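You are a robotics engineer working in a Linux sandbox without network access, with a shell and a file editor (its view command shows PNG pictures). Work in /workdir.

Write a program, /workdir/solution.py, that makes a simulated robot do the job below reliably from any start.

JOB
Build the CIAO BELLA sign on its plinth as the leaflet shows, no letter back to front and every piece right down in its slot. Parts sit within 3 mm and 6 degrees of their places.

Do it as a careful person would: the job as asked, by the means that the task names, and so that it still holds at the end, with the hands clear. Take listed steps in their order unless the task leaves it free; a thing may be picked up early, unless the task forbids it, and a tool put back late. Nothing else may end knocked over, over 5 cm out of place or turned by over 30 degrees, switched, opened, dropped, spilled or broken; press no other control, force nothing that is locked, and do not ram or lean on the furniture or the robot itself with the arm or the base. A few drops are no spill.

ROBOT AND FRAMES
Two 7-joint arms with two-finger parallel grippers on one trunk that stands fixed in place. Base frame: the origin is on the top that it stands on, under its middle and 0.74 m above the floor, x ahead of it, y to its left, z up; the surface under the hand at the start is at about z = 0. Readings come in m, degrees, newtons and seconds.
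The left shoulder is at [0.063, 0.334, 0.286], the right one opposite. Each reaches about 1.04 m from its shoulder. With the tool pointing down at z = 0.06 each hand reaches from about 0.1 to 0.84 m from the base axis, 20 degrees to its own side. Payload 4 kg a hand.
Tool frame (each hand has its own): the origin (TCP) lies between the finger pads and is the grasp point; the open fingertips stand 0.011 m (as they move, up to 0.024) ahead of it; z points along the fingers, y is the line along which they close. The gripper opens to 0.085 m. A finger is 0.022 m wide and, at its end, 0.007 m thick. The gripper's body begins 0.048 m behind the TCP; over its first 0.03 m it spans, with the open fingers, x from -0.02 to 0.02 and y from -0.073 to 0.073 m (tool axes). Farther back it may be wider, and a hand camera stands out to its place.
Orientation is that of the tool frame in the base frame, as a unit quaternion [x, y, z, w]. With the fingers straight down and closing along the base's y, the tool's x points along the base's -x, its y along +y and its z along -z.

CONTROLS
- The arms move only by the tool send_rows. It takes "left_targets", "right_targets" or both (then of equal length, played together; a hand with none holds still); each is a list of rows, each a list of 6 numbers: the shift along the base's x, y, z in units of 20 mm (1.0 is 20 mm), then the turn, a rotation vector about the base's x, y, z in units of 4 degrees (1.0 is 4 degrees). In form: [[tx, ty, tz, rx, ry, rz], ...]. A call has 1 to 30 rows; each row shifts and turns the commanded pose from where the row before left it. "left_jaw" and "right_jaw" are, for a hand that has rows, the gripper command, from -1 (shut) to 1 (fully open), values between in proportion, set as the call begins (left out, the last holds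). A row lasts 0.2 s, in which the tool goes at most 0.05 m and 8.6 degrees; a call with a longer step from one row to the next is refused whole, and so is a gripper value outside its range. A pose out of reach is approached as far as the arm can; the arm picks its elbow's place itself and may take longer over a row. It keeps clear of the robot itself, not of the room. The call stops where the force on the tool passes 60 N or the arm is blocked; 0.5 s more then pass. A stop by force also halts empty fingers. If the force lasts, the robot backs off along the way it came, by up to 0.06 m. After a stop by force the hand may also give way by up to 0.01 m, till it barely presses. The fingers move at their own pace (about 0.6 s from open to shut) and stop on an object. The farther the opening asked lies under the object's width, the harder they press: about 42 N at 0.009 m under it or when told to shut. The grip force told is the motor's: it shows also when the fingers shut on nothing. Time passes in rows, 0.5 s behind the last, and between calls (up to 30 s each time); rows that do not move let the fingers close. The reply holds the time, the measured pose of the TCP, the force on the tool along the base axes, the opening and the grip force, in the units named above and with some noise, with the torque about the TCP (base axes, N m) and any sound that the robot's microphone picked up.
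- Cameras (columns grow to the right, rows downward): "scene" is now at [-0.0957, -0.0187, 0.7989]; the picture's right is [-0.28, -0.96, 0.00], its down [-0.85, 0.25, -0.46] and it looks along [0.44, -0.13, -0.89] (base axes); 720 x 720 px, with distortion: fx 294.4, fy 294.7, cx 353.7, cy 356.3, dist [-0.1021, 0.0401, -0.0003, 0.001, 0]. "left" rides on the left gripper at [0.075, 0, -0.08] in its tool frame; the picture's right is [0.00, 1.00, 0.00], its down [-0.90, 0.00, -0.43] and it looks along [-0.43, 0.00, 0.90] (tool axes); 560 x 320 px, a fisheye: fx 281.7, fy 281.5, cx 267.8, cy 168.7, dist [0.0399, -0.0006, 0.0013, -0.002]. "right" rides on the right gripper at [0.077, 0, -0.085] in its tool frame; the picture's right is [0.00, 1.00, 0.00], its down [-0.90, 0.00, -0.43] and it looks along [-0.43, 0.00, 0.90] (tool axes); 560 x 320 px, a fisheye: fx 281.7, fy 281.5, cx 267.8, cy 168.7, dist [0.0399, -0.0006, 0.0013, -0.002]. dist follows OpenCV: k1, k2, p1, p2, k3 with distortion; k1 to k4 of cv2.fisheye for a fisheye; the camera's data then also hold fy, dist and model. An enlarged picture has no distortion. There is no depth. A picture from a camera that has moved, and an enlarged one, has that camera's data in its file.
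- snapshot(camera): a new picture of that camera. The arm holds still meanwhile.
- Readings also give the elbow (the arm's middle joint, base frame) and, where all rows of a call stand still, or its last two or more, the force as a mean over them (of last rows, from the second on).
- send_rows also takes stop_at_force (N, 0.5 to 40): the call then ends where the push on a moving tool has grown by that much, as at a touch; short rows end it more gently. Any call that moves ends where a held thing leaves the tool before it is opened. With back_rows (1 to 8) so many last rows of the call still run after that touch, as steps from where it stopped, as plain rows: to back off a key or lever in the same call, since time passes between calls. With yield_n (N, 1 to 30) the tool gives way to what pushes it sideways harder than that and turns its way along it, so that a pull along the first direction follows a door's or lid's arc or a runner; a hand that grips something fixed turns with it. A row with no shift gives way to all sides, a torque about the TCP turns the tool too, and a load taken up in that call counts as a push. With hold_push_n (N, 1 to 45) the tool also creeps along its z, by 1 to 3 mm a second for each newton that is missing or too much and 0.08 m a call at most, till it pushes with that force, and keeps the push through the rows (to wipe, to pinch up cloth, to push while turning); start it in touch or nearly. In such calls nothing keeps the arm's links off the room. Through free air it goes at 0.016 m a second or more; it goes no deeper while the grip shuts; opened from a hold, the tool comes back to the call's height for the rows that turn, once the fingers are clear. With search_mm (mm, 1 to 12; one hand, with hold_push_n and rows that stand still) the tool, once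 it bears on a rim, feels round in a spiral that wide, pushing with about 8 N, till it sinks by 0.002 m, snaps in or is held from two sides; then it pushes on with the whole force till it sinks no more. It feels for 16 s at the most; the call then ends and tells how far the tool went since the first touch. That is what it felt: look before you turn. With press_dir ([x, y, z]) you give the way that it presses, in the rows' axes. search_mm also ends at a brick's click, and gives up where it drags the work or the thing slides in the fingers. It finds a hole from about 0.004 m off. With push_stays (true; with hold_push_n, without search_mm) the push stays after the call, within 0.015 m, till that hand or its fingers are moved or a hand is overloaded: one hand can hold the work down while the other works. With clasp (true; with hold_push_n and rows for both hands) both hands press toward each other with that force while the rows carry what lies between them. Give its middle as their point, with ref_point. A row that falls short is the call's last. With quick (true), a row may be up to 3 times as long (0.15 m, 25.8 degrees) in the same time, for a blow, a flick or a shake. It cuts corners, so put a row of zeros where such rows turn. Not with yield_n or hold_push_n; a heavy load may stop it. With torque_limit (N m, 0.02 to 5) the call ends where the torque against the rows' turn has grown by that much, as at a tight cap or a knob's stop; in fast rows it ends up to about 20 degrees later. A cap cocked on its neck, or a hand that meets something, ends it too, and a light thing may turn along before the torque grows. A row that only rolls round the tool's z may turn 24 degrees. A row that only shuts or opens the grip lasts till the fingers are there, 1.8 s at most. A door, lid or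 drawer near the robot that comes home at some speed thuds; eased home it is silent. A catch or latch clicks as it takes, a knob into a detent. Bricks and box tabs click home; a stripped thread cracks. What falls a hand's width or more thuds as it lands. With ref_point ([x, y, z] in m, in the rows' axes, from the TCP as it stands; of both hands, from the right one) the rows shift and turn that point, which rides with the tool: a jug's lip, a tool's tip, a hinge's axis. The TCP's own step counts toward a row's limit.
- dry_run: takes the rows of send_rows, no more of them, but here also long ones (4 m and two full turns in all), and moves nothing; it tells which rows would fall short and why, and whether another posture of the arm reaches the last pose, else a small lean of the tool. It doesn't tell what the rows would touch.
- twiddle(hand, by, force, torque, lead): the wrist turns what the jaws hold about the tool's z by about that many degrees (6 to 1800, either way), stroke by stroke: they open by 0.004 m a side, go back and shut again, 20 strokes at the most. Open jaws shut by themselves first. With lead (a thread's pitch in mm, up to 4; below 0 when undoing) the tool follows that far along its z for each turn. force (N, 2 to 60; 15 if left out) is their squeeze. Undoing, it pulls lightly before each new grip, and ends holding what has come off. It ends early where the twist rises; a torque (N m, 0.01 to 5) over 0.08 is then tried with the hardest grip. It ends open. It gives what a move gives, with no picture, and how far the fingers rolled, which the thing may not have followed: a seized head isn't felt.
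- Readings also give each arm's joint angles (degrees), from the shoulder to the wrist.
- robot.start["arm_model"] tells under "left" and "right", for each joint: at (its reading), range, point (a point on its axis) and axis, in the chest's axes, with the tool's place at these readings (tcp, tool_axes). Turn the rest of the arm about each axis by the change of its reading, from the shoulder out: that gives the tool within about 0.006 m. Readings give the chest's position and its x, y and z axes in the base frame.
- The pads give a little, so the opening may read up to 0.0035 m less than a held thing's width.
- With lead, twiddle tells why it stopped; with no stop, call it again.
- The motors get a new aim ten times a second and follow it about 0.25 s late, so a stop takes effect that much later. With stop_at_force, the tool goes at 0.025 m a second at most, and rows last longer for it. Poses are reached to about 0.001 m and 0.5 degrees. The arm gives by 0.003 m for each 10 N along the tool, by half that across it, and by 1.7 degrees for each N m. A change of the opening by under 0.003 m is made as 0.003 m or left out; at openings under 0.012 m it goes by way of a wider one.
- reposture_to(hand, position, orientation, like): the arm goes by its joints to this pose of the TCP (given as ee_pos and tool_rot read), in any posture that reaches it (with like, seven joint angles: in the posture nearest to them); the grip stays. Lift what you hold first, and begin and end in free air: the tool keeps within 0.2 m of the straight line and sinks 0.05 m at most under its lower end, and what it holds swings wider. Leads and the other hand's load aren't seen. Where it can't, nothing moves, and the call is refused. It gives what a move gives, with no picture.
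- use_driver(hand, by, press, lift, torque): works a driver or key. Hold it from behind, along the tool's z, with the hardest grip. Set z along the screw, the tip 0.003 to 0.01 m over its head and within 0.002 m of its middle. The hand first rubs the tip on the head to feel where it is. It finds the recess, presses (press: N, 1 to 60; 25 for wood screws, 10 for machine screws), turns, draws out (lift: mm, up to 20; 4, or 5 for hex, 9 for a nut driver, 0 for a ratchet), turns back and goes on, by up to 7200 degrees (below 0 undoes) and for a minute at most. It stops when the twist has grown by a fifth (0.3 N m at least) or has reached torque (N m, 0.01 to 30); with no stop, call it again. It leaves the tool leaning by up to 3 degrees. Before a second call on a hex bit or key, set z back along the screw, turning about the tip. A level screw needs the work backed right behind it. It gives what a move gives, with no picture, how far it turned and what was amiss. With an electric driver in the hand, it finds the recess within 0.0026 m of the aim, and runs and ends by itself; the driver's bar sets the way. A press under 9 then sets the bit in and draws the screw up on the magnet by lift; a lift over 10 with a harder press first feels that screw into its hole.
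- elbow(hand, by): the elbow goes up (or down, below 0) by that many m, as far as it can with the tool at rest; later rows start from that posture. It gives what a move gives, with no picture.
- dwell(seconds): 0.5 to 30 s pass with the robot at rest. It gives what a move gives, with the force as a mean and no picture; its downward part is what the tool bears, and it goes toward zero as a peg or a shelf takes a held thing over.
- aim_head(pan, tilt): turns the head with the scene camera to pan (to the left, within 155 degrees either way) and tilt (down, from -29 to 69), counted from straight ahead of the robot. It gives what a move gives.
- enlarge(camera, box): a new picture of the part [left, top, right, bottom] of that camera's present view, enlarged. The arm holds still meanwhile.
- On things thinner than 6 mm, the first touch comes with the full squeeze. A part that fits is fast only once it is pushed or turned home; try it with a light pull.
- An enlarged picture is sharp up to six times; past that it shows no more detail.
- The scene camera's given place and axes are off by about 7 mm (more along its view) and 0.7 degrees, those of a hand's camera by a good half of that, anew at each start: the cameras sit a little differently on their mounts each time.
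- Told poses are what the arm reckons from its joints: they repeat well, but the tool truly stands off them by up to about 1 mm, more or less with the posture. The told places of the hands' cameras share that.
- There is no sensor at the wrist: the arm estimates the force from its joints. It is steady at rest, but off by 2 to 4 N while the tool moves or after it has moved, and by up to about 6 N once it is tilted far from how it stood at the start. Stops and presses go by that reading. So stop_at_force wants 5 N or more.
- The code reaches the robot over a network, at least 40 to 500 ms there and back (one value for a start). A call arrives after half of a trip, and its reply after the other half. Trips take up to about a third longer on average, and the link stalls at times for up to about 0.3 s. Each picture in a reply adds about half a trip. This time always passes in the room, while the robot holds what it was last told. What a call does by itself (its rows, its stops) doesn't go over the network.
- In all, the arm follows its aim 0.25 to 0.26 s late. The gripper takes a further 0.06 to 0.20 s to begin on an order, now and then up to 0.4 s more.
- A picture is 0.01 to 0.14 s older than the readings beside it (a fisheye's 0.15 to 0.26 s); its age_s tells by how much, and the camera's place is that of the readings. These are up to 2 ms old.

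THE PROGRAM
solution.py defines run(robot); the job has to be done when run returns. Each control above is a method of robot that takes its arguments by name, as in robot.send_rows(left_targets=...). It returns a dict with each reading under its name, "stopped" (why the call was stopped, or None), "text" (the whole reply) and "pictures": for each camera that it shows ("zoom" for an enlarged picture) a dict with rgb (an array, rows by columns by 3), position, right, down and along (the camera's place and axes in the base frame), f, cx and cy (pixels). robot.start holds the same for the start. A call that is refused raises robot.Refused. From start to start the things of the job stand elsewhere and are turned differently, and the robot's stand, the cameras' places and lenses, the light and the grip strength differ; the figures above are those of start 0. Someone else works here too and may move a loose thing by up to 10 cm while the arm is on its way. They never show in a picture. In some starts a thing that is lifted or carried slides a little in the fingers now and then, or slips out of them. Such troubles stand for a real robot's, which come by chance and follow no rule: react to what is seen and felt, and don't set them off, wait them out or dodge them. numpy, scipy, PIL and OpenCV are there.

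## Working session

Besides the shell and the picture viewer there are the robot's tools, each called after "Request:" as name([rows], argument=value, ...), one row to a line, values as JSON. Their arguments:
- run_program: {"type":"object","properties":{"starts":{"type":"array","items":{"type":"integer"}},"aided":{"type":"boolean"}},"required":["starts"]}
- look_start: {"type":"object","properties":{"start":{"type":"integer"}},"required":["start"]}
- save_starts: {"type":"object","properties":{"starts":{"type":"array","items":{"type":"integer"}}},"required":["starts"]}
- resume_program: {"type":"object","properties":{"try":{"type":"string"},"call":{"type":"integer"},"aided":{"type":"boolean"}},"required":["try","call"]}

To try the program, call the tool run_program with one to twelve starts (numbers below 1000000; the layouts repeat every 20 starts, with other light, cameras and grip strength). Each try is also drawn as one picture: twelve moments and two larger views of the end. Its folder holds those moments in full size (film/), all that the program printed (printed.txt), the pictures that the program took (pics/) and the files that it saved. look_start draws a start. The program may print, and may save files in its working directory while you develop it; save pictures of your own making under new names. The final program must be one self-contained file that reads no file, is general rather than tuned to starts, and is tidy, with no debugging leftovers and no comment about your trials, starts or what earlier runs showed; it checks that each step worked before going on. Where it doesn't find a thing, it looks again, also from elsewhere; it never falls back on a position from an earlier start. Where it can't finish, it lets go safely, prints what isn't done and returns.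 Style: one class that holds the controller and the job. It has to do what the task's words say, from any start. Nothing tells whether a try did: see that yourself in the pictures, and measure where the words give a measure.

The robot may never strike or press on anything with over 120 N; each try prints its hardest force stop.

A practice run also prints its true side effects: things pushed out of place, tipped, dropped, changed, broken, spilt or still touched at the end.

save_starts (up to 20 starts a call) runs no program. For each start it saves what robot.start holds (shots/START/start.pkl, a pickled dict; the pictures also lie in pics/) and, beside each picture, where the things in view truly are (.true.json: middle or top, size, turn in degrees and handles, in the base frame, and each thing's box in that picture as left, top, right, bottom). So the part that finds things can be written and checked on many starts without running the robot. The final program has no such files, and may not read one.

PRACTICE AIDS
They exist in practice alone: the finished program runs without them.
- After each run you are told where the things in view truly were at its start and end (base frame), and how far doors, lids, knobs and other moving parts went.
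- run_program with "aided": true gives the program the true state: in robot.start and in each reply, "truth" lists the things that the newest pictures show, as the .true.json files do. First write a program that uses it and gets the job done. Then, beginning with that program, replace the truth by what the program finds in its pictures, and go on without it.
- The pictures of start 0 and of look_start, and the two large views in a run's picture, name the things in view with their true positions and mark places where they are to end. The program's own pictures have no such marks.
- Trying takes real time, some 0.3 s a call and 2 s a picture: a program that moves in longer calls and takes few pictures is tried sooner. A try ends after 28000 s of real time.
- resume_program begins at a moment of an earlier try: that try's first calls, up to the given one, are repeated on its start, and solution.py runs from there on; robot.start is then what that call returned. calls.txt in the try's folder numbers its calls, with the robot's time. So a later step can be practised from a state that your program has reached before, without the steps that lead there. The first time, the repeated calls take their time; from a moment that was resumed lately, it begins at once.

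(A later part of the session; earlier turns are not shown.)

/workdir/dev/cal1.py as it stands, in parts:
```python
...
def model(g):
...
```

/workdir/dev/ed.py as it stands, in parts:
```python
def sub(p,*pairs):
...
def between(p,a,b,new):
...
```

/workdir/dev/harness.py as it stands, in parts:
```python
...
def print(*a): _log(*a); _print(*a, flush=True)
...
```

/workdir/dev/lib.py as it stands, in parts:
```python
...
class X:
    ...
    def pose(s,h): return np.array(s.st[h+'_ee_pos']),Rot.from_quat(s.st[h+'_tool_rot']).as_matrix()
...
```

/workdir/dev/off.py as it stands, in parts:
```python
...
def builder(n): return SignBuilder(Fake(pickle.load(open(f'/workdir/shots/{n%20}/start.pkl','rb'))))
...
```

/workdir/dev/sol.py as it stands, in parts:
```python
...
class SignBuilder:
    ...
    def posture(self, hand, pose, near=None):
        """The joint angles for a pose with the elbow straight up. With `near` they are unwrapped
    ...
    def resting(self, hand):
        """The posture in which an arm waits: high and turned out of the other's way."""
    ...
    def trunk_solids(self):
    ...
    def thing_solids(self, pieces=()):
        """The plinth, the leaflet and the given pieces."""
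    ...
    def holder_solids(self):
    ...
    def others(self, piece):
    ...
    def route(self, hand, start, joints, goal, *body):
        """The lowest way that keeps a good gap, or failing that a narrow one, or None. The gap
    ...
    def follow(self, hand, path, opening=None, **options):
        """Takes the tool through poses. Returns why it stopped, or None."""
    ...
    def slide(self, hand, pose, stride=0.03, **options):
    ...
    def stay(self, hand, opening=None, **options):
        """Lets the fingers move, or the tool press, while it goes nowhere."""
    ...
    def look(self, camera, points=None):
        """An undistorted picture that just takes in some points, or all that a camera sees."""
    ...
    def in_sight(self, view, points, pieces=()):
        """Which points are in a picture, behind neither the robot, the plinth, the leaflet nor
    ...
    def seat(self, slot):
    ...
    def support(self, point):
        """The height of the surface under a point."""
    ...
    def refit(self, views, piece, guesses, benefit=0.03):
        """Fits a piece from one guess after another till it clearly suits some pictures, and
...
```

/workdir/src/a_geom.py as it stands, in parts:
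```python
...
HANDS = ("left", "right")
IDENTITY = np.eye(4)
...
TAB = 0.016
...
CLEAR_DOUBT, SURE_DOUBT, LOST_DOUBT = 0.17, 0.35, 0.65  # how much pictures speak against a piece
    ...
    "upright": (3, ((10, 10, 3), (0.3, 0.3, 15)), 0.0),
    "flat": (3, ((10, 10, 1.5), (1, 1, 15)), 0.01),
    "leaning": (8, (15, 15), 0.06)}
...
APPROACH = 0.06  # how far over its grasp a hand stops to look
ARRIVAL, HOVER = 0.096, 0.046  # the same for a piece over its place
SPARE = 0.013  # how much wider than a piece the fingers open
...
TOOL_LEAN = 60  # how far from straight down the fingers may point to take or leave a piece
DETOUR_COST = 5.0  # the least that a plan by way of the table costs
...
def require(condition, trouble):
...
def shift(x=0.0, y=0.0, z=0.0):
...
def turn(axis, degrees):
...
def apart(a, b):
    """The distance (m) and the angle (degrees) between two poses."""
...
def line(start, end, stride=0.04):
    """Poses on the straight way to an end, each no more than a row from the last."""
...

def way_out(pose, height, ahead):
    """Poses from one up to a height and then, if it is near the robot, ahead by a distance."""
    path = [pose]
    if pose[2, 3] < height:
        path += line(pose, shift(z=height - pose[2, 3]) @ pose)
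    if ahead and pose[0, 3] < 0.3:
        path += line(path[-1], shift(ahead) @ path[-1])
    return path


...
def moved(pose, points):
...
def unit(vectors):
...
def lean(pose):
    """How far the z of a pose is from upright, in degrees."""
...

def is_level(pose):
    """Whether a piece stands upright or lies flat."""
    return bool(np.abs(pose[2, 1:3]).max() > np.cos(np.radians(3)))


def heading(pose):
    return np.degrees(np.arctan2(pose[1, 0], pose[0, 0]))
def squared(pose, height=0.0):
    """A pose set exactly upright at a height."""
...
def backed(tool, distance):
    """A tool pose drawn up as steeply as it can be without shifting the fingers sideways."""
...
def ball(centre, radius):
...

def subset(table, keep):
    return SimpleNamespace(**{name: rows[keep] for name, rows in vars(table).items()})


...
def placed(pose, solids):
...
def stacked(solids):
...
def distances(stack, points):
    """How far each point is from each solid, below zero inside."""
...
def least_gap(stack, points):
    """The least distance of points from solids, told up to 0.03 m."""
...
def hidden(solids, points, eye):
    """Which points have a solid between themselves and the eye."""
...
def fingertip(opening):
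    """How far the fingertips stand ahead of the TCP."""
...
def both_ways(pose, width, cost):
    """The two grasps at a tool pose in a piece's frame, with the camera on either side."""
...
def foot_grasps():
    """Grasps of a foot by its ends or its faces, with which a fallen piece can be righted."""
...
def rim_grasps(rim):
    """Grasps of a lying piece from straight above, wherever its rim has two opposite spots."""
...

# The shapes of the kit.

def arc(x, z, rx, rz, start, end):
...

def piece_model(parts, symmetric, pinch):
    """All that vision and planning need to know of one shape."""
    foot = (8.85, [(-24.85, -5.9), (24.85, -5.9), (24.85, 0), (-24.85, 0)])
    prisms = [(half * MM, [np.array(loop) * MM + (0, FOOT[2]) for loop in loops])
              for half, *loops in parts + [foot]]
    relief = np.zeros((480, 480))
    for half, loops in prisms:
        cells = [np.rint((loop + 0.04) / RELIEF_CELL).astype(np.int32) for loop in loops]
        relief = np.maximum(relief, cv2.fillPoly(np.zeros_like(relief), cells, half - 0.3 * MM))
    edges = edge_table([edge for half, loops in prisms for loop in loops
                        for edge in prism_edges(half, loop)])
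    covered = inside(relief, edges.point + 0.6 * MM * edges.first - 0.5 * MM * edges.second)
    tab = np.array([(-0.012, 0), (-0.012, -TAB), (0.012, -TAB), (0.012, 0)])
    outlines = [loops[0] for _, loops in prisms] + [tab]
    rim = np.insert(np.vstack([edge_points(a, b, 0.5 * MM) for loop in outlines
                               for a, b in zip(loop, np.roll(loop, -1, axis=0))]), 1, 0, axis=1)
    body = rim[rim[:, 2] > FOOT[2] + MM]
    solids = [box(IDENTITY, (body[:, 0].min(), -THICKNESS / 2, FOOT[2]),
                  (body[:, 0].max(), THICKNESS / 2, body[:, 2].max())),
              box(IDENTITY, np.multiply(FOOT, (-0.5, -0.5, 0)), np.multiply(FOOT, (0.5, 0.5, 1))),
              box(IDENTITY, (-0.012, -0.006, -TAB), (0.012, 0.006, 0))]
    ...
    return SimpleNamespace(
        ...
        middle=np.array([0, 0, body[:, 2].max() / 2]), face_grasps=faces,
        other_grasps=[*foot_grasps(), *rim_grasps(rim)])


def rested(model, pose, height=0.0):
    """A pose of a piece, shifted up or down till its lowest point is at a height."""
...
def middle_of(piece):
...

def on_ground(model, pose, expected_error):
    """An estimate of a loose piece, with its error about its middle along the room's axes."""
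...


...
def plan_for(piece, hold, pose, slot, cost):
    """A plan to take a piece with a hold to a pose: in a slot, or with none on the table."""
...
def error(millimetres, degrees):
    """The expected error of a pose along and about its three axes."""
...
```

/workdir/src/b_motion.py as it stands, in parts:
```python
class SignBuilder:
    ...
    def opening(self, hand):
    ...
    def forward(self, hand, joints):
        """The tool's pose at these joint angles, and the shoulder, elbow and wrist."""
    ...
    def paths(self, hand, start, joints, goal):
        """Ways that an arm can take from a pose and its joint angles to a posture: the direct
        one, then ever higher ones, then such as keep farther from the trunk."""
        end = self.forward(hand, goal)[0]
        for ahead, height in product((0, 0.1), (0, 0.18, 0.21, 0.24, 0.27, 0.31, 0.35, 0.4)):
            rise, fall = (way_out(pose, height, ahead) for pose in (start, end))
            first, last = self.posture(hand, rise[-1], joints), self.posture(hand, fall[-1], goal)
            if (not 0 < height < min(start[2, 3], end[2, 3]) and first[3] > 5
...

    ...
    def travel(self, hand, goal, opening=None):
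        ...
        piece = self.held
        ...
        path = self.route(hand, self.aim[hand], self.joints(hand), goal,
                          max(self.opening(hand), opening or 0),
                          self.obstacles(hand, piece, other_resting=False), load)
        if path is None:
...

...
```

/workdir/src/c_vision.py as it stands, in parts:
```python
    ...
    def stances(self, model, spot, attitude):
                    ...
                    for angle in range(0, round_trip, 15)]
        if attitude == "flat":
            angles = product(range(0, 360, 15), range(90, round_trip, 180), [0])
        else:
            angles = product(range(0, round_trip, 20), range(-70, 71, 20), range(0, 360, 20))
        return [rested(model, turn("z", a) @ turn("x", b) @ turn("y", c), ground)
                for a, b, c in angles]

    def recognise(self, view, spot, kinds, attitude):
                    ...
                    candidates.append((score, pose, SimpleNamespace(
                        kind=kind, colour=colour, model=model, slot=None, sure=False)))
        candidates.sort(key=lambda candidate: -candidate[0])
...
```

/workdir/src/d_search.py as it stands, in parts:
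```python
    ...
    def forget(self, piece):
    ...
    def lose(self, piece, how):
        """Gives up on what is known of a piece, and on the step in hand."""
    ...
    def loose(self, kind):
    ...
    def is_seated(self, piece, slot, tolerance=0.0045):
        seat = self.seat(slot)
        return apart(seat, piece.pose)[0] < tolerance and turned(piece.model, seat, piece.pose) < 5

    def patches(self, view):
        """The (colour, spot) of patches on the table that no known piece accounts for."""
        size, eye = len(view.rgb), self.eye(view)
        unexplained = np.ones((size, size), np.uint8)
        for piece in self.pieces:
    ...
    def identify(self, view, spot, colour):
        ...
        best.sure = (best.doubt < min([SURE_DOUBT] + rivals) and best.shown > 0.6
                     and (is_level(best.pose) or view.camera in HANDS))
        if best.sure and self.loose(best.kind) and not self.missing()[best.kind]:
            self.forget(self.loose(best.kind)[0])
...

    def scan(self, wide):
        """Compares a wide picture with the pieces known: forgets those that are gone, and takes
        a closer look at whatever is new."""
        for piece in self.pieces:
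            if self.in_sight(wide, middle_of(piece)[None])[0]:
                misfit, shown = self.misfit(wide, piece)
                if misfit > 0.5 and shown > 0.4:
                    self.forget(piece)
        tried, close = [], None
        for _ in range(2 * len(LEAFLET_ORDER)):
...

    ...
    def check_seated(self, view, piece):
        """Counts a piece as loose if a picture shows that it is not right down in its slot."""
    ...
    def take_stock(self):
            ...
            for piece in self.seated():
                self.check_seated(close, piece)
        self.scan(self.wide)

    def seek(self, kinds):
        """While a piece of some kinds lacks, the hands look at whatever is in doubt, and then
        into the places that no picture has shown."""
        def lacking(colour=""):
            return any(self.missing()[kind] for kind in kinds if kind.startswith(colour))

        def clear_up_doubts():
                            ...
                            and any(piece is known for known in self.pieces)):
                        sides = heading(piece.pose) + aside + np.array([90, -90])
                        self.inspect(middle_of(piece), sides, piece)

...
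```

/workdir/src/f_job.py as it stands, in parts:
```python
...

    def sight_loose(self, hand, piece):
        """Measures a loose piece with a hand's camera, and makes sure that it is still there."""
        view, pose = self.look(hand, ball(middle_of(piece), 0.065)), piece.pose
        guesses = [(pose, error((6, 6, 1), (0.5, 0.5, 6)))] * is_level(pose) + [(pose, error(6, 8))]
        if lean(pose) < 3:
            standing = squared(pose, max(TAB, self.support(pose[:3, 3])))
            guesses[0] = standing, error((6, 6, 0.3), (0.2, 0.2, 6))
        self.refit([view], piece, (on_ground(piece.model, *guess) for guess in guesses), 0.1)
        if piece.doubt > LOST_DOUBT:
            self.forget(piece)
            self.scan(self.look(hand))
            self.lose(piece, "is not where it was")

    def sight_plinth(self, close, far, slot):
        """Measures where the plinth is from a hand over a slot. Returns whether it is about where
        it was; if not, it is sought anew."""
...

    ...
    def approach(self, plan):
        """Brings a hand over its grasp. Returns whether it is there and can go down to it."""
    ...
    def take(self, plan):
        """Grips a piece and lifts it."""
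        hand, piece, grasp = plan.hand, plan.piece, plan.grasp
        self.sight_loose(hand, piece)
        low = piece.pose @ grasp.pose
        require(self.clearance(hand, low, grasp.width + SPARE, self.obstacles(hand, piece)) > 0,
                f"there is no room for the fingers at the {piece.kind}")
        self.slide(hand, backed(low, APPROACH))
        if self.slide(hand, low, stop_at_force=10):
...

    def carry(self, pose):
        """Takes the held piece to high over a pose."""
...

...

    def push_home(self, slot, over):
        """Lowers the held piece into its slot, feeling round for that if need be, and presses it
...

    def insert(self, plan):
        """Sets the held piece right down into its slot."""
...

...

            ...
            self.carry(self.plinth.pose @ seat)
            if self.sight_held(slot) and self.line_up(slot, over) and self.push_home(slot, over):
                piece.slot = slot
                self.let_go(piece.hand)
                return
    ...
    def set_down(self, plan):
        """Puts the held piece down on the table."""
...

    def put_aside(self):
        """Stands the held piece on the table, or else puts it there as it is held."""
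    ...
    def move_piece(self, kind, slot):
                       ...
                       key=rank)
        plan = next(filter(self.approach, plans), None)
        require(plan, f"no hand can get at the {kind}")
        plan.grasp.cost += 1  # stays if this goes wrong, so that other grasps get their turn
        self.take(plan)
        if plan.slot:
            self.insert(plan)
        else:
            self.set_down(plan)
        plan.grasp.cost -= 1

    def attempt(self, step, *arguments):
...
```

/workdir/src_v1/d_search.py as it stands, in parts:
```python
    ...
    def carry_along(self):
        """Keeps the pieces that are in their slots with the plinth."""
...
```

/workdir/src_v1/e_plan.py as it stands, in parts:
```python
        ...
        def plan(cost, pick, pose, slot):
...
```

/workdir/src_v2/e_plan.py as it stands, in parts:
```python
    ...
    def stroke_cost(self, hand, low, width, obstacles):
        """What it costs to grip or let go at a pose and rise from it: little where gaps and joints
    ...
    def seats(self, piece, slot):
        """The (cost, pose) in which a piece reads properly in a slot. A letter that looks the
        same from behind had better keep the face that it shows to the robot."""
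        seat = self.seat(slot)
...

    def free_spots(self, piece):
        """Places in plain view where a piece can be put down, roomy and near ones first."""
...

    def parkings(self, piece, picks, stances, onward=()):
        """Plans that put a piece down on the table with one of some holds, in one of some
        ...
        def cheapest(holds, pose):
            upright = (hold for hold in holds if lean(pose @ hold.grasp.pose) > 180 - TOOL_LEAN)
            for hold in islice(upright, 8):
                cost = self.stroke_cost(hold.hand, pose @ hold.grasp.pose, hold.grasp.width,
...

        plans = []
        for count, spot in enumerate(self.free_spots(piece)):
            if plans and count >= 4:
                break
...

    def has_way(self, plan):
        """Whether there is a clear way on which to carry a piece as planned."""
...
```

View /workdir/pics/a.png

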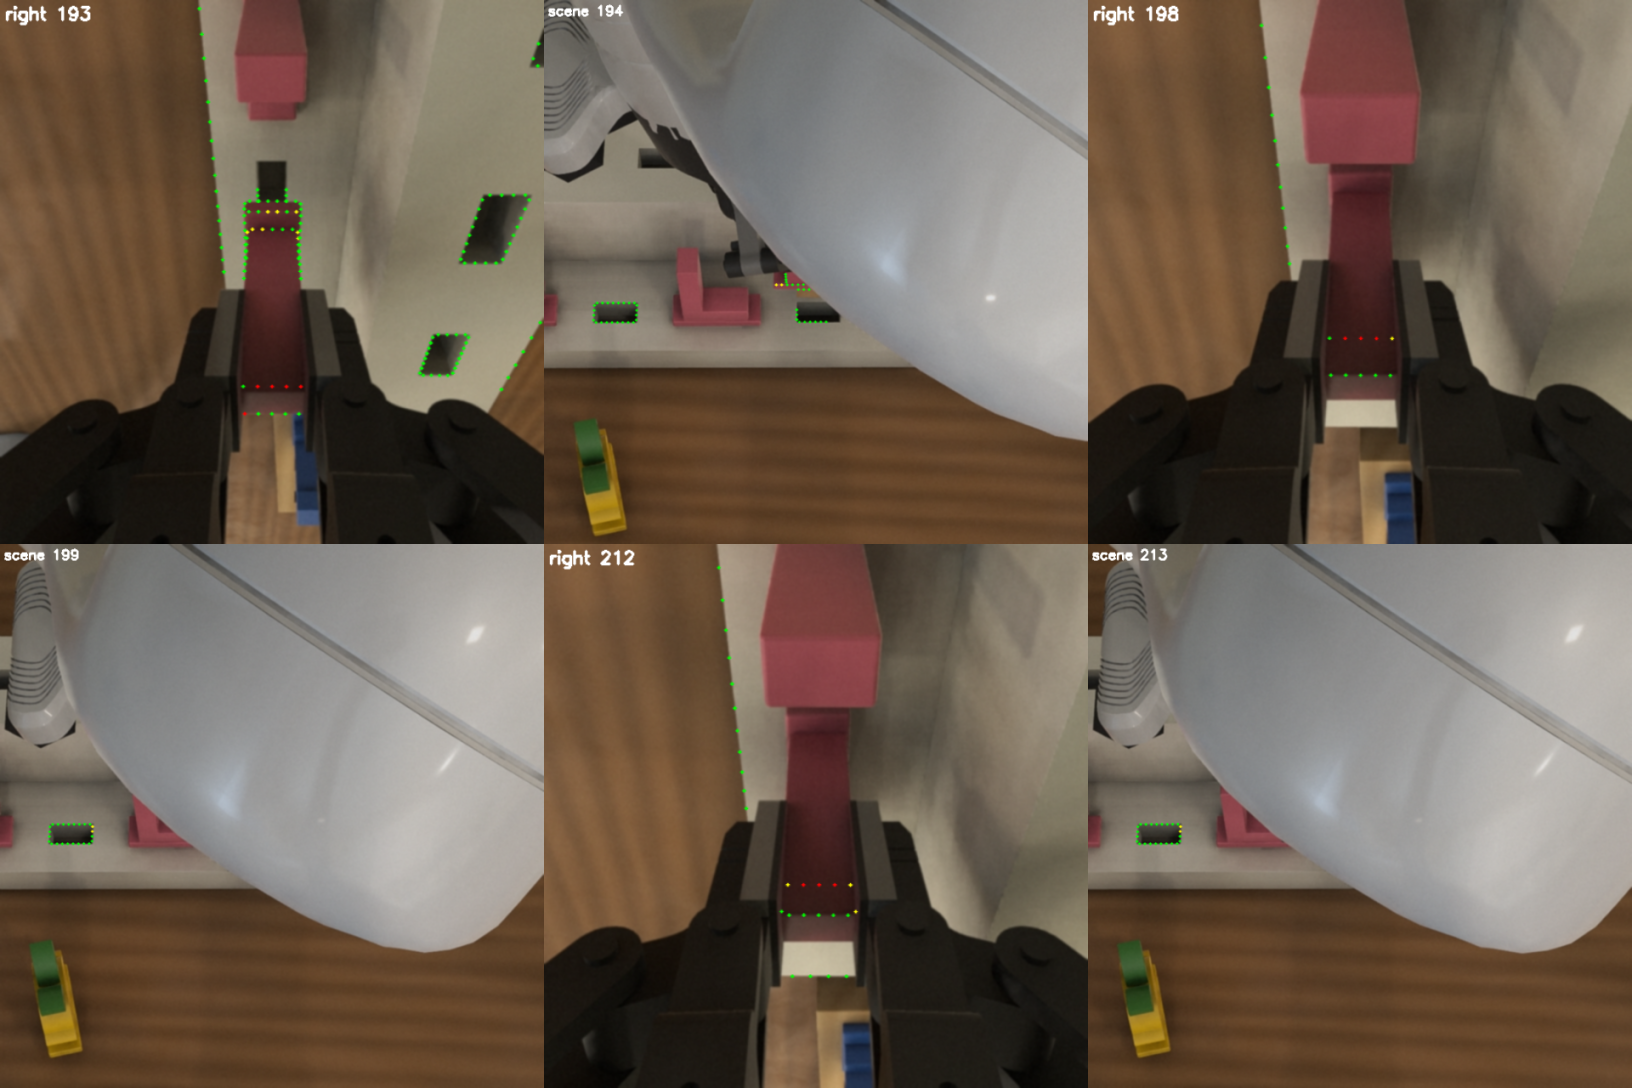

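```bash
cd /workdir && for s in 10 13 8; do echo "=== $s"; grep "DROP\|Setback\|TRUTH\|APPROACH\|inspect\|built\|Not done" runs/015_start$s/log.txt | cut -c1-150 | grep -v "lean 0 w16 cost [012]" ; done; echo; grep "DROP\|Setback\|TRUTH\|APPROACH\|inspect\|loose" runs/015_start11/log.txt | tail -32 | cut -c1-150
```

```text
=== 10
[52 109s] inspect [0.411 0.001 0.045]
[73 218s] DROP pink B (343.9 -339.8 152.8 h-86.7 l0.3)
[75 222s] Setback: the pink B slipped out of the fingers.
[80 226s] TRUTH pink b letter [0.343, -0.34, 0.04] -87.0
[215 535s] DROP pink A (356.8 -276.5 131.5 h91.5 l0.3)
[248 605s] DROP blue C (330.5 11.6 174.6 h-63.2 l0.4)
[250 608s] Setback: the blue C slipped out of the fingers.
[256 618s] TRUTH blue c letter [0.258, 0.148, 0.032] 107.0
[266 710s] APPROACH True blue C (250.6 159.4 50.5 h106.7 l126.2) d0.23 s0.97 right lean 9 w18 cost 5.0 (158.3 -60.2 46.9 h76.7 l122.5) [72. 42.  1. 79
[269 710s] Setback: the blue C is not where it was.
[277 756s] TRUTH blue c letter [0.258, 0.148, 0.032] 107.0
[286 843s] APPROACH True blue C (252.2 143.6 57.6 h106.1 l126.4) d0.33 s0.78 right lean 36 w18 cost 5.0 (120.4 -61.5 47.1 h166.1 l122.7) [ 46.  30.  -
[289 843s] Setback: the blue C is not where it was.
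[297 888s] TRUTH
[300 888s] inspect [0.265 0.124 0.03 ]
[304 939s] inspect [0.261 0.142 0.026]
[315 1026s] APPROACH True blue C (252.7 166.9 46.0 h106.6 l125.1) d0.29 s0.97 right lean 10 w18 cost 5.3 (158.7 -60.1 46.1 h16.6 l121.3) [  72.   44. 
[325 1049s] Setback: the blue C slipped out of the fingers.
[331 1058s] TRUTH blue c letter [0.185, -0.016, 0.009] -127.0 blue i letter [0.367, -0.416, 0.046] -86.0
[337 1097s] APPROACH True blue C (203.9 -29.9 8.0 h-127.0 l90.4) d0.14 s0.97 left lean 1 w50 cost 10.3 (196.0 -27.7 9.0 h-150.0 l90.0) [ 67.  30.  -0.
[344 1108s] Setback: the blue C slipped out of the fingers.
[352 1122s] TRUTH blue c letter [0.185, -0.018, 0.009] -129.0
[357 1156s] APPROACH True blue C (204.1 -32.2 7.9 h-128.5 l90.3) d0.13 s0.97 left lean 0 w50 cost 10.4 (196.0 -27.7 9.0 h-150.0 l90.0) [ 67.  29.  -1.
[383 1230s] APPROACH True blue C (196.1 -28.3 9.0 h-150.0 l90.0) d0.26 s0.95 right lean 45 w50 cost 7.3 (140.0 80.0 16.0 h-90.0 l0.0) [88. 49.  1. 95.
[453 1389s] DROP blue I (336.7 -80.1 137.4 h90.1 l0.2)
[455 1392s] Setback: the blue I slipped out of the fingers.
[461 1399s] TRUTH blue i letter [0.337, -0.081, 0.116] -89.0
[466 1427s] APPROACH True blue A (286.2 335.6 19.3 h61.0 l0.1) d0.10 s0.95 right lean 12 w16 cost 2.1 ('high', 3) [ -94.  -58. -137.   54.  -38.   66.
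[506 1509s] DROP blue O (264.5 260.6 124.5 h61.1 l0.5)
[508 1512s] Setback: the blue O slipped out of the fingers.
[513 1517s] TRUTH blue o letter [0.267, 0.262, 0.062] -120.0
[518 1539s] APPROACH True blue O (272.7 266.4 25.7 h60.8 l0.2) d0.09 s0.98 right lean 12 w16 cost 2.1 ('high', 4) [ -84.  -55. -121.   72.  -51.   66.
[578 1676s] APPROACH True yellow lemon (237.5 -469.3 16.1 h164.8 l0.1) d0.16 s0.81 right lean 12 w16 cost 1.9 ('high', 5) [-25.  17.  10. 132.   2.  4
[603 1712s] The sign is built.
=== 13
[72 215s] DROP pink B (274.0 206.3 121.8 h-90.0 l0.2)
[74 218s] Setback: the pink B slipped out of the fingers.
[82 229s] TRUTH pink b letter [0.275, 0.206, 0.05] -90.0
[86 247s] APPROACH True pink E (243.1 398.5 19.1 h85.6 l0.2) d0.05 s1.00 left lean 22 w16 cost 4.1 ('low', 1) [-22.  15.  27. 136. -26.  52. -16.]
[184 452s] DROP pink A (309.7 -315.2 72.2 h97.5 l0.3)
[186 455s] Setback: the pink A slipped out of the fingers.
[193 462s] TRUTH pink a letter [0.277, -0.316, 0.031] -94.0
[198 500s] APPROACH True pink A (301.4 -316.9 30.6 h-94.3 l89.9) d0.07 s1.00 left lean 1 w50 cost 10.5 (364.0 -162.3 9.0 h30.0 l90.0) [ 70.  63.  -2. 
[223 574s] APPROACH True pink A (364.8 -162.5 9.0 h30.0 l90.0) d0.20 s1.00 right lean 45 w50 cost 7.6 (540.0 -350.0 16.0 h-150.0 l0.0) [ -5.  43.  -1.
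[338 852s] APPROACH True blue A (251.1 532.1 22.5 h86.8 l0.1) d0.12 s0.85 left lean 12 w16 cost 1.5 ('high', 3) [-52.  18.   2. 122.  -9.  50. -26.]
[368 934s] APPROACH True blue O (246.4 464.5 22.5 h86.2 l0.1) d0.11 s0.85 left lean 12 w16 cost 2.0 ('high', 4) [-43.  12.   4. 131. -11.  46. -30.]
[372 940s] Setback: the blue O has moved.
[381 974s] APPROACH True blue O (247.7 457.7 18.7 h86.2 l14.3) d0.11 s0.98 left lean 14 w16 cost 1.5 ('high', 4) [-45.  15.   4. 129. -13.  48. -28.]
[420 1071s] Setback: the yellow lemon slipped out of the fingers.
[427 1077s] TRUTH wooden lemon [0.398, 0.454, 0.036] 109.0
[488 1268s] The sign is built.
=== 8
[55 114s] inspect [0.348 0.773 0.044]
[69 224s] APPROACH True pink B (158.2 -112.1 20.4 h-66.2 l0.1) d0.09 s1.00 left lean 12 w16 cost 3.9 ('low', 0) [ 79.  24.  -1. 113.   6.  31. -18.]
[78 239s] DROP pink B (184.2 -10.3 123.2 h-71.1 l4.6)
[80 242s] Setback: the pink B slipped out of the fingers.
[86 251s] TRUTH pink b letter [0.137, 0.054, 0.009] 34.0
[90 282s] APPROACH True pink B (150.4 34.7 8.6 h33.6 l90.8) d0.10 s1.00 right lean 1 w50 cost 10.5 (380.0 -68.0 9.0 h180.0 l90.0) [  58.   32.  -26.  
[117 360s] APPROACH True pink B (380.3 -68.5 9.0 h180.0 l90.0) d0.23 s1.00 right lean 45 w50 cost 9.1 (460.0 -100.0 16.0 h180.0 l0.0) [  5.  38.   0. 
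[143 434s] APPROACH True pink B (460.1 -99.8 16.0 h180.0 l0.0) d0.25 s1.00 right lean 12 w16 cost 3.0 ('low', 0) [ 20.  29. -20. 108.  28.  38. -58.]
[173 501s] APPROACH True pink E (293.2 497.4 18.6 h78.5 l0.3) d0.08 s1.00 left lean 22 w16 cost 4.1 ('low', 1) [-39.  25.  12. 116. -18.  60. -16.]
[243 662s] DROP pink L (275.4 183.4 72.1 h-90.4 l0.2)
[245 666s] Setback: the pink L slipped out of the fingers.
[252 673s] TRUTH pink l letter [0.275, 0.182, 0.05] -90.0
[266 715s] DROP pink A (270.3 66.2 120.9 h94.6 l0.5)
[268 718s] Setback: the pink A slipped out of the fingers.
[276 730s] TRUTH pink a letter [0.27, 0.067, 0.066] -85.0
[320 831s] DROP blue C (341.0 334.5 183.5 h-78.9 l0.1)
[322 834s] Setback: the blue C slipped out of the fingers.
[327 838s] TRUTH blue c letter [0.347, 0.42, 0.101] 49.0
[331 887s] APPROACH True blue C (365.4 403.8 101.2 h48.6 l90.7) d0.18 s0.98 left lean 56 w50 cost 7.9 (380.0 -100.0 16.0 h120.0 l0.0) [-52.  29.  22. 
[453 1199s] DROP blue O (338.0 152.0 209.3 h89.5 l0.4)
[455 1202s] Setback: the blue O slipped out of the fingers.
[460 1206s] TRUTH blue o letter [0.136, 0.091, 0.009] 128.0
[465 1256s] APPROACH True blue O (116.6 76.8 9.2 h127.7 l90.8) d0.20 s0.98 right lean 36 w50 cost 9.0 (380.0 -100.0 16.0 h-120.0 l0.0) [ 68.  51.  -1.
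[551 1478s] APPROACH True yellow lemon (358.4 14.1 15.5 h47.7 l0.0) d0.14 s0.90 left lean 22 w16 cost 2.0 ('high', 5) [ 61.  35.  -2. 101.  27.  54.  
[577 1526s] The sign is built.

[719 1946s]   loose blue O (182.5 371.4 21.9 h112.8 l0.0) d0.07 s0.98 moved [-0.2  1.8  0.2]
[722 1950s]   loose blue O (182.6 370.9 21.8 h112.4 l0.0) d0.29 s0.72 moved [-0.4  0.1 -0.1]
[730 1962s] DROP blue O (380.4 379.7 40.1 h90.1 l0.4)
[732 1964s] Setback: the blue O slipped out of the fingers.
[739 1970s] TRUTH blue o letter [0.38, 0.222, 0.024] 90.0
[744 1970s] inspect [0.38 0.38 0.03]
[753 2046s] APPROACH True blue O (377.3 198.6 28.8 h-85.8 l95.1) d0.31 s0.61 left lean 53 w16 cost 6.4 (500.0 300.0 16.0 h-90.0 l0.0) [-14.  46.  20. 
[754 2046s]   loose blue O (380.0 197.6 24.4 h-90.9 l92.7) d0.25 s0.94 moved [ 4.4 -2.7 -0.6]
[758 2050s]   loose blue O (375.2 198.3 22.3 h-142.4 l92.9) d1.03 s0.77 moved [2.1 4.8 0.8]
[758 2050s] Setback: the blue O is not where it was.
[766 2060s] TRUTH pink b letter [0.275, 0.156, 0.05] -90.0 pink l letter [0.182, -0.029, 0.023] 110.0 blue c letter [0.337, 0.127, 0.116] -90.0 blue o
[771 2060s] inspect [0.376 0.243 0.035]
[778 2140s] APPROACH True blue O (378.9 196.7 24.0 h-82.6 l93.8) d0.19 s0.96 left lean 42 w16 cost 7.9 (500.0 380.0 16.0 h-90.0 l0.0) [-21.  37.   2. 
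[779 2140s]   loose blue O (379.7 197.3 23.3 h-36.7 l90.1) d0.22 s0.96 moved [ 0.6 -0.8  0.7]
[782 2145s]   loose blue O (375.7 196.3 24.6 h102.6 l86.4) d0.40 s0.87 moved [-1.3  4.  -1.1]
[782 2145s] Setback: the blue O has moved.
[792 2163s] APPROACH True blue O (375.7 196.3 24.6 h102.6 l86.4) d0.40 s0.87 left lean 54 w16 cost 4.8 ('high', 4) [-24.  46.   5. 119. -53.  66. -13.
[793 2163s]   loose blue O (379.5 198.5 23.6 h94.3 l76.6) d0.28 s0.98 moved [ 1.1 -3.6  2.5]
[796 2167s]   loose blue O (376.3 197.3 18.1 h84.3 l78.3) d0.52 s0.84 moved [ 5.1  3.  -2.5]
[796 2167s] Setback: the blue O has moved.
[805 2184s] APPROACH True blue O (376.3 197.3 18.1 h84.3 l78.3) d0.52 s0.84 left lean 56 w16 cost 3.8 ('high', 4) [-23.  47.   7. 120. -55.  68.  -9.]
[806 2184s]   loose blue O (381.0 197.9 24.9 h-87.1 l90.4) d0.21 s0.95 moved [-6.5 -4.7  2.3]
[806 2184s] Setback: there is no room for the fingers at the blue O.
[815 2200s] APPROACH True blue O (381.0 197.9 24.9 h-87.1 l90.4) d0.21 s0.95 left lean 48 w16 cost 7.6 (500.0 300.0 16.0 h-90.0 l0.0) [-21.  41.   7. 
[816 2200s]   loose blue O (379.7 197.6 23.4 h-93.9 l91.0) d0.23 s0.96 moved [ 1.5  1.3 -0.3]
[820 2204s]   loose blue O (375.3 198.7 20.7 h-166.7 l90.9) d0.94 s0.74 moved [2.7 4.4 1.1]
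[820 2204s] Setback: the blue O is not where it was.
[827 2211s] TRUTH pink b letter [0.275, 0.156, 0.05] -90.0 pink l letter [0.182, -0.029, 0.023] 110.0 blue o letter [0.38, 0.222, 0.024] 90.0 wooden l
[832 2211s] inspect [0.374 0.249 0.038]
[839 2285s] APPROACH True blue O (378.7 196.6 24.2 h-82.9 l94.1) d0.19 s0.96 left lean 42 w16 cost 8.9 (500.0 380.0 16.0 h-90.0 l0.0) [-30.  38. -10. 
[840 2285s]   loose blue O (380.0 197.6 23.3 h-60.7 l90.2) d0.22 s0.96 moved [ 0.9 -1.2  1.1]
[843 2289s]   loose blue O (376.7 197.3 28.2 h-77.5 l91.9) d0.47 s0.88 moved [-5.   3.2 -0.3]
```

```bash
cd /workdir && cp -r src src_v3 && cat dev/ed.py && cat > dev/p1.py <<'E'
from ed import *
sub('src/a_geom.py',
('''    "flat": (3, ((10, 10, 1.5), (1, 1, 15)), 0.01),''','''    "fallen": (4, ((10, 10, 1.5), (1, 1, 15)), 0.01),'''),
('''def is_level(pose):
    """Whether a piece stands upright or lies flat."""
    return bool(np.abs(pose[2, 1:3]).max() > np.cos(np.radians(3)))


''',''),
('''def way_out(pose, height, ahead):
    """Poses from one up to a height and then, if it is near the robot, ahead by a distance."""
    path = [pose]
    if pose[2, 3] < height:
        path += line(pose, shift(z=height - pose[2, 3]) @ pose)
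    if ahead and pose[0, 3] < 0.3:
        path += line(path[-1], shift(ahead) @ path[-1])
    return path
''','''def way_out(pose, height, distance, shoulder):
    """Poses from one up to a height, and on by a distance toward where an arm moves freely."""
    path = [pose]
    if pose[2, 3] < height:
        path += line(pose, shift(z=height - pose[2, 3]) @ pose)
    point = path[-1][:3, 3]
    toward = np.clip(point - shoulder, (0.3, -0.35, 0), (0.45, 0.35, 1)) + shoulder - point
    if distance and norm(toward) > 0.02:
        path += line(path[-1], shift(*min(distance, norm(toward)) * unit(toward)) @ path[-1])
    return path
'''),
('''# The shapes of the kit.
''','''def touches(piece):
    """Grasps of no width: the tips of the shut fingers on the top of a piece."""
    hull = moved(piece.pose, piece.model.hull)
    top = hull[np.argmax(hull[:, 2] - 0.3 * norm((hull - middle_of(piece))[:, :2], axis=1))]
    for side, tilt in product(range(0, 180, 45), (0, 25, -25)):
        tool = shift(*top) @ turn("z", side) @ turn("y", tilt) @ turn("x", 180)
        yield from both_ways(inv(piece.pose) @ tool @ shift(z=-fingertip(0)), 0, abs(tilt) / 25)


# The shapes of the kit.
'''),
('''def piece_model(parts, symmetric, pinch):''','''def stable_stances(outlines, middle):
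    """The turns in which a piece stays on a level surface: on a face or on a side of its hull."""
    corners = cv2.convexHull(np.vstack(outlines).astype(np.float32))[:, 0]
    stances = [turn("x", 90), turn("x", -90)]
    for a, b in zip(corners, np.roll(corners, -1, axis=0)):
        length, along = norm(b - a), unit(b - a)
        if length > 0.01 and -0.003 < (middle - a) @ along < length + 0.003:
            stances.append(turn("y", np.degrees(np.arctan2(along[1], along[0]))))
    return stances


def piece_model(parts, symmetric, pinch):'''),
('''        other_grasps=[*foot_grasps(), *rim_grasps(rim)])
''','''        other_grasps=[*foot_grasps(), *rim_grasps(rim)],
        stances=stable_stances(outlines, body[:, ::2].mean(axis=0) * 0.85))
'''),
('''def on_ground(''','''def is_level(piece):
    """Whether a piece is turned as it would stand or lie on a level surface."""
    return any(piece.pose[2, :3] @ stance[2, :3] > np.cos(np.radians(3))
               for stance in piece.model.stances)


def on_ground('''),
)
sub('src/b_motion.py',
('''        one, then ever higher ones, then such as keep farther from the trunk."""
        end = self.forward(hand, goal)[0]
        for ahead, height in product((0, 0.1), (0, 0.18, 0.21, 0.24, 0.27, 0.31, 0.35, 0.4)):
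            rise, fall = (way_out(pose, height, ahead) for pose in (start, end))
''','''        one, then ever higher ones, then such as first make for the open."""
        end, shoulder = self.forward(hand, goal)[0], self.arms[hand].shoulder
        for inward, height in product((0, 0.1, 0.25), (0, 0.18, 0.21, 0.24, 0.27, 0.31, 0.35, 0.4)):
            rise, fall = (way_out(pose, height, inward, shoulder) for pose in (start, end))
'''),
('''                          max(self.opening(hand), opening or 0),
''','''                          opening or self.opening(hand),
'''),
)
sub('src/c_vision.py',
('''        if attitude == "flat":
            angles = product(range(0, 360, 15), range(90, round_trip, 180), [0])
        else:
            angles = product(range(0, round_trip, 20), range(-70, 71, 20), range(0, 360, 20))
        return [rested(model, turn("z", a) @ turn("x", b) @ turn("y", c), ground)
                for a, b, c in angles]
''','''        stances, step = model.stances, 15
        if attitude == "leaning":
            angles, step = product(range(-70, 71, 20), range(0, 360, 20)), 20
            stances = [turn("x", tilt) @ turn("y", roll) for tilt, roll in angles]
        return [rested(model, turn("z", angle) @ stance, ground)
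                for stance, angle in product(stances, range(0, round_trip, step))]
'''),
('''                        kind=kind, colour=colour, model=model, slot=None, sure=False)))''','''                        kind=kind, colour=colour, model=model, slot=None, sure=False, views=[])))'''),
)
E
cd dev && python p1.py && cd .. && ./build.sh && cat > dev/t18.py <<'E'
from off import *
b=builder(0)
for s,m in b.models.items():
    print(s,[ (round(lean(st)),round(float(np.degrees(np.arctan2(st[0,2],st[0,0]))))) for st in m.stances[2:]],[round(moved(rested(m,st),m.middle)[2]*1e3) for st in m.stances])
E
cd dev && python t18.py
```

```text
def sub(p,*pairs):
    p='/workdir/'+p
    s=open(p).read()
    for a,b in pairs:
        assert s.count(a)==1,(p,a,s.count(a))
        s=s.replace(a,b)
    open(p,'w').write(s)
def between(p,a,b,new):
    p='/workdir/'+p
    s=open(p).read(); assert s.count(a)==1,(a,s.count(a))
    i=s.index(a); j=s.index(b,i+1) if b else len(s)
    open(p,'w').write(s[:i]+new+s[j:])
A [(106, 106), (180, -180), (106, -106), (0, 0)] [9, 9, 17, 32, 17, 48]
B [(99, 99), (180, -180), (95, -95), (0, 0)] [9, 9, 20, 32, 23, 48]
C [(98, 98), (98, -98), (0, 0)] [9, 9, 21, 21, 48]
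E [(97, 97), (180, -180), (97, -97), (0, 0)] [9, 9, 22, 32, 22, 48]
I [(102, 102), (180, -180), (102, -102), (0, 0)] [9, 9, 19, 32, 19, 48]
L [(119, 119), (180, -180), (97, -97), (0, 0)] [9, 9, 9, 32, 22, 48]
O [(95, 95), (94, -94), (0, 0)] [9, 9, 23, 23, 48]
lemon [(102, 102), (180, -180), (102, -102), (0, 0)] [9, 9, 24, 28, 24, 44]
```

```bash
cd /workdir && cat > dev/p2.py <<'E'
from ed import *
sub('src/a_geom.py',
('''def stable_stances(outlines, middle):
    """The turns in which a piece stays on a level surface: on a face or on a side of its hull."""
    corners = cv2.convexHull(np.vstack(outlines).astype(np.float32))[:, 0]
''','''def stable_stances(outlines):
    """The turns in which a piece stays on a level surface: on a face or on a side of its hull."""
    outlines = [loop.astype(np.float32) for loop in outlines]
    area, *moments = (sum(cv2.moments(loop)[name] for loop in outlines)
                      for name in ("m00", "m10", "m01"))
    middle, corners = np.divide(moments, area), cv2.convexHull(np.vstack(outlines))[:, 0]
'''),
('''        other_grasps=[*foot_grasps(), *rim_grasps(rim)],
        stances=stable_stances(outlines, body[:, ::2].mean(axis=0) * 0.85))
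''','''        other_grasps=[*foot_grasps(), *rim_grasps(rim)], stances=stable_stances(outlines))
'''))
sub('src/d_search.py',
('''                     and (is_level(best.pose) or view.camera in HANDS))
''','''                     and (is_level(best) or view.camera in HANDS))
        best.views = [] if is_level(best) else [view]
'''),
('''        """Compares a wide picture with the pieces known: forgets those that are gone, and takes
        a closer look at whatever is new."""
        for piece in self.pieces:
            if self.in_sight(wide, middle_of(piece)[None])[0]:
                misfit, shown = self.misfit(wide, piece)
                if misfit > 0.5 and shown > 0.4:
                    self.forget(piece)
''','''        """Takes a closer look at whatever is new in a wide picture."""
'''),
('''                self.check_seated(close, piece)
        self.scan(self.wide)
''','''                self.check_seated(close, piece)
        for piece in self.pieces:
            if self.in_sight(self.wide, middle_of(piece)[None])[0]:
                misfit, shown = self.misfit(self.wide, piece)
                if misfit > 0.5 and shown > 0.4:
                    self.forget(piece)
        self.scan(self.wide)
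'''),
('''                        sides = heading(piece.pose) + aside + np.array([90, -90])
''','''                        sides = heading(piece.pose @ turn("z", 90)) + aside + np.array([0, 180])
'''),
)
between('src/e_plan.py','    def free_spots(','    def parkings(','''    def open_spots(self, piece):
        """Places in plain view where a piece can be left, roomy and near ones first."""
        spots = self.spots(0.04, 0.05)
        spots = spots[(spots[:, 0] > 0.13) & (spots[:, 1] > self.table.right + 0.1)
                      & (spots[:, 1] < self.table.left - 0.1)]
        solids = self.thing_solids(self.others(piece)) + self.holder_solids() + self.trunk_solids()
        spots = spots[~hidden(solids, spots, np.array(self.lens["scene"]["position"]))]
        room = distances(stacked(solids), spots).min(axis=0, initial=0.09)
        remoteness = norm(spots - middle_of(piece), axis=1) + norm(spots - (0.35, 0, 0), axis=1)
        return [spots[i] for i in np.argsort(0.06 * remoteness - room) if room[i] > 0.05]

''')
sub('src/e_plan.py',
('''        plans = []
        for count, spot in enumerate(self.free_spots(piece)):
''','''        plans = []
        for count, spot in enumerate(spread_out(self.open_spots(piece), 0.07)):
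'''),
('for hold in islice(upright, 8):','for hold in islice(upright, 12):'),
)
between('src/e_plan.py','    def has_way(',None,'''    def drags(self, piece):
        """Plans that draw a piece which no grasp can take over the ground into the open."""
        things = stacked(self.thing_solids(self.others(piece)) + self.holder_solids()
                         + self.trunk_solids())
        body = moved(shift(z=0.003) @ piece.pose, piece.model.hull[::3])
        gap = np.clip(least_gap(things, body), -0.006, 0) - 0.002
        holds = self.holds(piece, [(0, piece.pose)], list(touches(piece)))[:12]
        obstacles = {hand: self.obstacles(hand, piece) for hand in HANDS}
        for spot in self.open_spots(piece):
            offset = (spot - middle_of(piece))[:2]
            way = [shift(*share * offset) for share in np.linspace(0, 1, 13)]
            if 0.04 < norm(offset) < 0.25 and all(
                    least_gap(things, moved(step, body)) > gap for step in way):
                for hold in holds:
                    tool = piece.pose @ hold.grasp.pose
                    if all(self.stroke_cost(hold.hand, step @ tool, 0, obstacles[hold.hand])
                           < np.inf for step in way[::2]):
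                        yield plan_for(piece, hold, way[-1] @ piece.pose, None, hold.cost)
                        break

    def has_way(self, plan):
        """Whether a hand has a clear way to a piece, and on with it as planned."""
        hand, piece, grasp = plan.hand, plan.piece, plan.grasp
        obstacles, rest = self.obstacles(hand, piece), self.resting(hand)
        start, end = (backed(pose @ grasp.pose, ARRIVAL) for pose in (piece.pose, plan.pose))
        over = self.posture(hand, backed(piece.pose @ grasp.pose, APPROACH))
        return bool(
            over is not None
            and self.route(hand, self.forward(hand, rest)[0], rest, over, grasp.width + SPARE,
                           self.obstacles(hand))
            and self.route(hand, start, self.posture(hand, start), self.posture(hand, end),
                           grasp.width, obstacles, moved(inv(grasp.pose), piece.model.skin)))

    def best(self, plans):
        """The cheapest few of some plans that can be carried out."""
        cheap = sorted(plans, key=lambda plan: plan.cost)[:10]
        return list(islice(filter(self.has_way, cheap), 3))

    def picks(self, piece):
        model = piece.model
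        return self.holds(piece, [(0, piece.pose)], model.face_grasps + model.other_grasps)

    def plans(self, piece, slot):
        """Ways to get a piece into a slot. Where no one grasp does that well, it is stood on the
        table, or else laid where it can be stood up, or else dragged to where it can be taken."""
        model = piece.model
        picks = self.holds(piece, [(0, piece.pose)], model.face_grasps)
        puts = self.holds(piece, self.seats(piece, slot), model.face_grasps)
        plans = self.best(
            plan_for(piece, pick, put.pose, slot, pick.cost + put.cost - put.grasp.cost)
            for pick, put in product(picks, puts)
            if pick.hand == put.hand and pick.grasp is put.grasp)
        if puts and all(plan.cost > DETOUR_COST for plan in plans):
            picks = self.picks(piece)
            plans += self.best(self.parkings(piece, picks, [IDENTITY], puts))
        if puts and not plans:
            righting = [SimpleNamespace(cost=grasp.cost, hand=hand, grasp=grasp, pose=IDENTITY)
                        for grasp, hand in product(model.face_grasps + model.other_grasps, HANDS)
                        if lean(grasp.pose) > 180 - TOOL_LEAN]
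            fallen = [stance for stance in model.stances if lean(stance) > 30]
            plans = (self.best(self.parkings(piece, picks, fallen, righting))
                     or self.best(islice(self.drags(piece), 3)))
        return plans

    def clearings(self, kind, slot):
        """Plans that take other loose pieces away from a slot, or from the pieces meant for it."""
        places = [self.seat(slot)[:3, 3]] + [middle_of(piece) for piece in self.loose(kind)]
        for reach, place in product((0.06, 0.1), places):
            for piece in self.pieces:
                if (piece.sure and not piece.slot
                        and 0 < norm((middle_of(piece) - place)[:2]) < reach):
                    yield from (self.best(self.parkings(piece, self.picks(piece),
                                                        piece.model.stances))
                                or self.best(islice(self.drags(piece), 3)))
''')
sub('src/e_plan.py',
('''        seat = self.seat(slot)
        if not piece.model.symmetric:
''','''        seat = self.seat(slot)
        strays = [solid for other in self.others(piece) if not other.slot
                  for solid in placed(other.pose, other.model.solids)]
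        if strays and least_gap(stacked(strays), moved(seat, piece.model.skin)) < 0:
            return []
        if not piece.model.symmetric:
'''),
('''        """The (cost, pose) in which a piece reads properly in a slot. A letter that looks the
        same from behind had better keep the face that it shows to the robot."""''',
'''        """The (cost, pose) in which a piece reads properly in a slot, unless another lies there.
        A letter that looks the same from behind had better keep the face that it shows."""'''))
sub('src/a_geom.py',('''def subset(table, keep):''','''def spread_out(points, gap):
    """The points that keep a gap from all those before them."""
    taken = []
    for point in points:
        if all(norm(point - other) > gap for other in taken):
            taken.append(point)
            yield point


def subset(table, keep):'''))
between('src/f_job.py','    def sight_loose(','    def sight_plinth(','''    def sight_loose(self, hand, piece):
        """Measures a loose piece with a hand's camera, and makes sure that it is still there."""
        views, pose = [self.look(hand, ball(middle_of(piece), 0.065))] + piece.views, piece.pose
        guesses = [(pose, error((6, 6, 1), (0.5, 0.5, 6)))] * is_level(piece) + [(pose, error(6, 8))]
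        if lean(pose) < 3:
            standing = squared(pose, max(TAB, self.support(pose[:3, 3])))
            guesses[0] = standing, error((6, 6, 0.3), (0.2, 0.2, 6))
        self.refit(views, piece, (on_ground(piece.model, *guess) for guess in guesses), 0.1)
        piece.views = []
        if piece.doubt > SURE_DOUBT + 0.1:
            self.forget(piece)
            self.scan(self.look(hand))
            self.lose(piece, "is not where it was")

''')
sub('src/f_job.py',
('''        self.sight_loose(hand, piece)
        distance, angle = apart(low, piece.pose @ grasp.pose)
        require(distance < 0.005 and angle < 8, f"the {piece.kind} has moved")
        self.follow(hand, [piece.pose @ grasp.pose] * 2)
''',''),
('''    def carry(self, pose):''','''    def drag(self, plan):
        """Presses lightly on a piece with the shut fingers, and draws it along."""
        hand, piece, offset = plan.hand, plan.piece, (plan.pose - plan.piece.pose)[:3, 3]
        self.sight_loose(hand, piece)
        low = piece.pose @ plan.grasp.pose
        self.slide(hand, backed(low, APPROACH), opening=0)
        self.slide(hand, backed(low, 0.015), 0.015)
        if self.slide(hand, shift(z=-0.008) @ low, 0.004, stop_at_force=5):
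            self.slide(hand, shift(z=-0.0015) @ self.aim[hand])
            self.slide(hand, shift(*offset) @ self.aim[hand], 0.005, stop_at_force=10)
        self.slide(hand, backed(self.aim[hand], APPROACH), 0.015)
        self.forget(piece)
        self.lost_at = middle_of(piece) + offset

    def carry(self, pose):'''),
)
between('src/f_job.py','    def push_home(','    def insert(','''    def push_home(self, over):
        """Lowers the held piece into its slot, feeling round for that if need be, and presses it
        down. Returns whether it sank as far as it should; if not, it is drawn out again."""
        hand = self.held.hand
        self.slide(hand, over(-0.002), 0.004, stop_at_force=6)
        for push in ({"hold_push_n": 10}, {"hold_push_n": 12, "search_mm": 3}):
            self.stay(hand, press_dir=[0, 0, -1], **push)
            if abs(self.tool(hand)[2, 3] - over(0)[2, 3]) < TAB / 3:
                return True
        self.slide(hand, shift(z=HOVER) @ self.aim[hand], 0.01)
        return False

''')
sub('src/f_job.py',
('''self.push_home(slot, over):
                piece.slot = slot
''','''self.push_home(over):
                piece.slot = slot
                self.carry_along()
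'''),
('''        plan = next(filter(self.approach, plans), None)
        require(plan, f"no hand can get at the {kind}")
        plan.grasp.cost += 1  # stays if this goes wrong, so that other grasps get their turn
        self.take(plan)
        if plan.slot:
            self.insert(plan)
        else:
            self.set_down(plan)
        plan.grasp.cost -= 1
''','''        for plan in plans or self.clearings(kind, slot):
            plan.grasp.cost += 1  # stays if this goes wrong, so that other grasps get their turn
            if self.approach(plan):
                self.carry_out(plan)
                plan.grasp.cost -= 1
                return
        raise RuntimeError(f"no hand can get at the {kind}")
'''),
('''    def put_aside(self):''','''    def carry_out(self, plan):
        if plan.grasp.width == 0:
            self.drag(plan)
        else:
            self.take(plan)
            (self.insert if plan.slot else self.set_down)(plan)

    def put_aside(self):'''),
)
E
cd dev && python p2.py && cd .. && ./build.sh && awk 'length>100' src/*.py; cd dev && python t18.py; cat t2.py
```

```text
        guesses = [(pose, error((6, 6, 1), (0.5, 0.5, 6)))] * is_level(piece) + [(pose, error(6, 8))]
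A [(106, 106), (180, -180), (106, -106), (51, -51), (0, 0), (51, 51)] [9, 9, 17, 32, 17, 40, 48, 40]
B [(99, 99), (180, -180), (95, -95), (0, 0)] [9, 9, 20, 32, 23, 48]
C [(98, 98), (98, -98), (51, -51), (0, 0), (51, 51)] [9, 9, 21, 21, 39, 48, 39]
E [(97, 97), (180, -180), (97, -97), (0, 0), (51, 51)] [9, 9, 22, 32, 22, 48, 40]
I [(102, 102), (180, -180), (102, -102), (51, -51), (0, 0), (51, 51)] [9, 9, 19, 32, 19, 40, 48, 40]
L [(119, 119), (180, -180), (97, -97), (51, -51), (0, 0), (51, 51)] [9, 9, 9, 32, 22, 40, 48, 40]
O [(95, 95), (94, -94), (0, 0)] [9, 9, 23, 23, 48]
lemon [(102, 102), (180, -180), (102, -102), (87, -87), (51, -51), (0, 0), (51, 51), (87, 87)] [9, 9, 24, 28, 24, 26, 37, 44, 37, 26]
from off import *
for n in map(int,sys.argv[1:]):
    b=true_world(n); t=time.time(); out=[]
    b.lens['scene']['position']=[-.0957,0,.8]
    for kind,slot in LEAFLET_ORDER:
        for stage in range(3):
            P=b.loose(kind)
            pl=sorted((q for p in P for q in b.plans(p,slot)),key=lambda q:q.cost)
            k=0 if pl else None
            if k is None: out.append(kind+' NONE(%d)'%len(pl)); break
            q=pl[k]; p=q.piece; tilt=180-lean(q.grasp.pose)
            out.append('%s:%s%d%s/%.1f'%(kind.split()[1][:2],q.hand[0],round(tilt),'e'*int(q.grasp.width>.03),q.cost)+'!'*k+('' if q.slot else '>(%.2f %.2f %d l%d)'%(*q.pose[:2,3],heading(q.pose),lean(q.pose))))
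            p.slot=q.slot; p.pose=q.pose
            if q.slot: break
    print(n,'%.0fs'%(time.time()-t),' '.join(out),flush=True)
```

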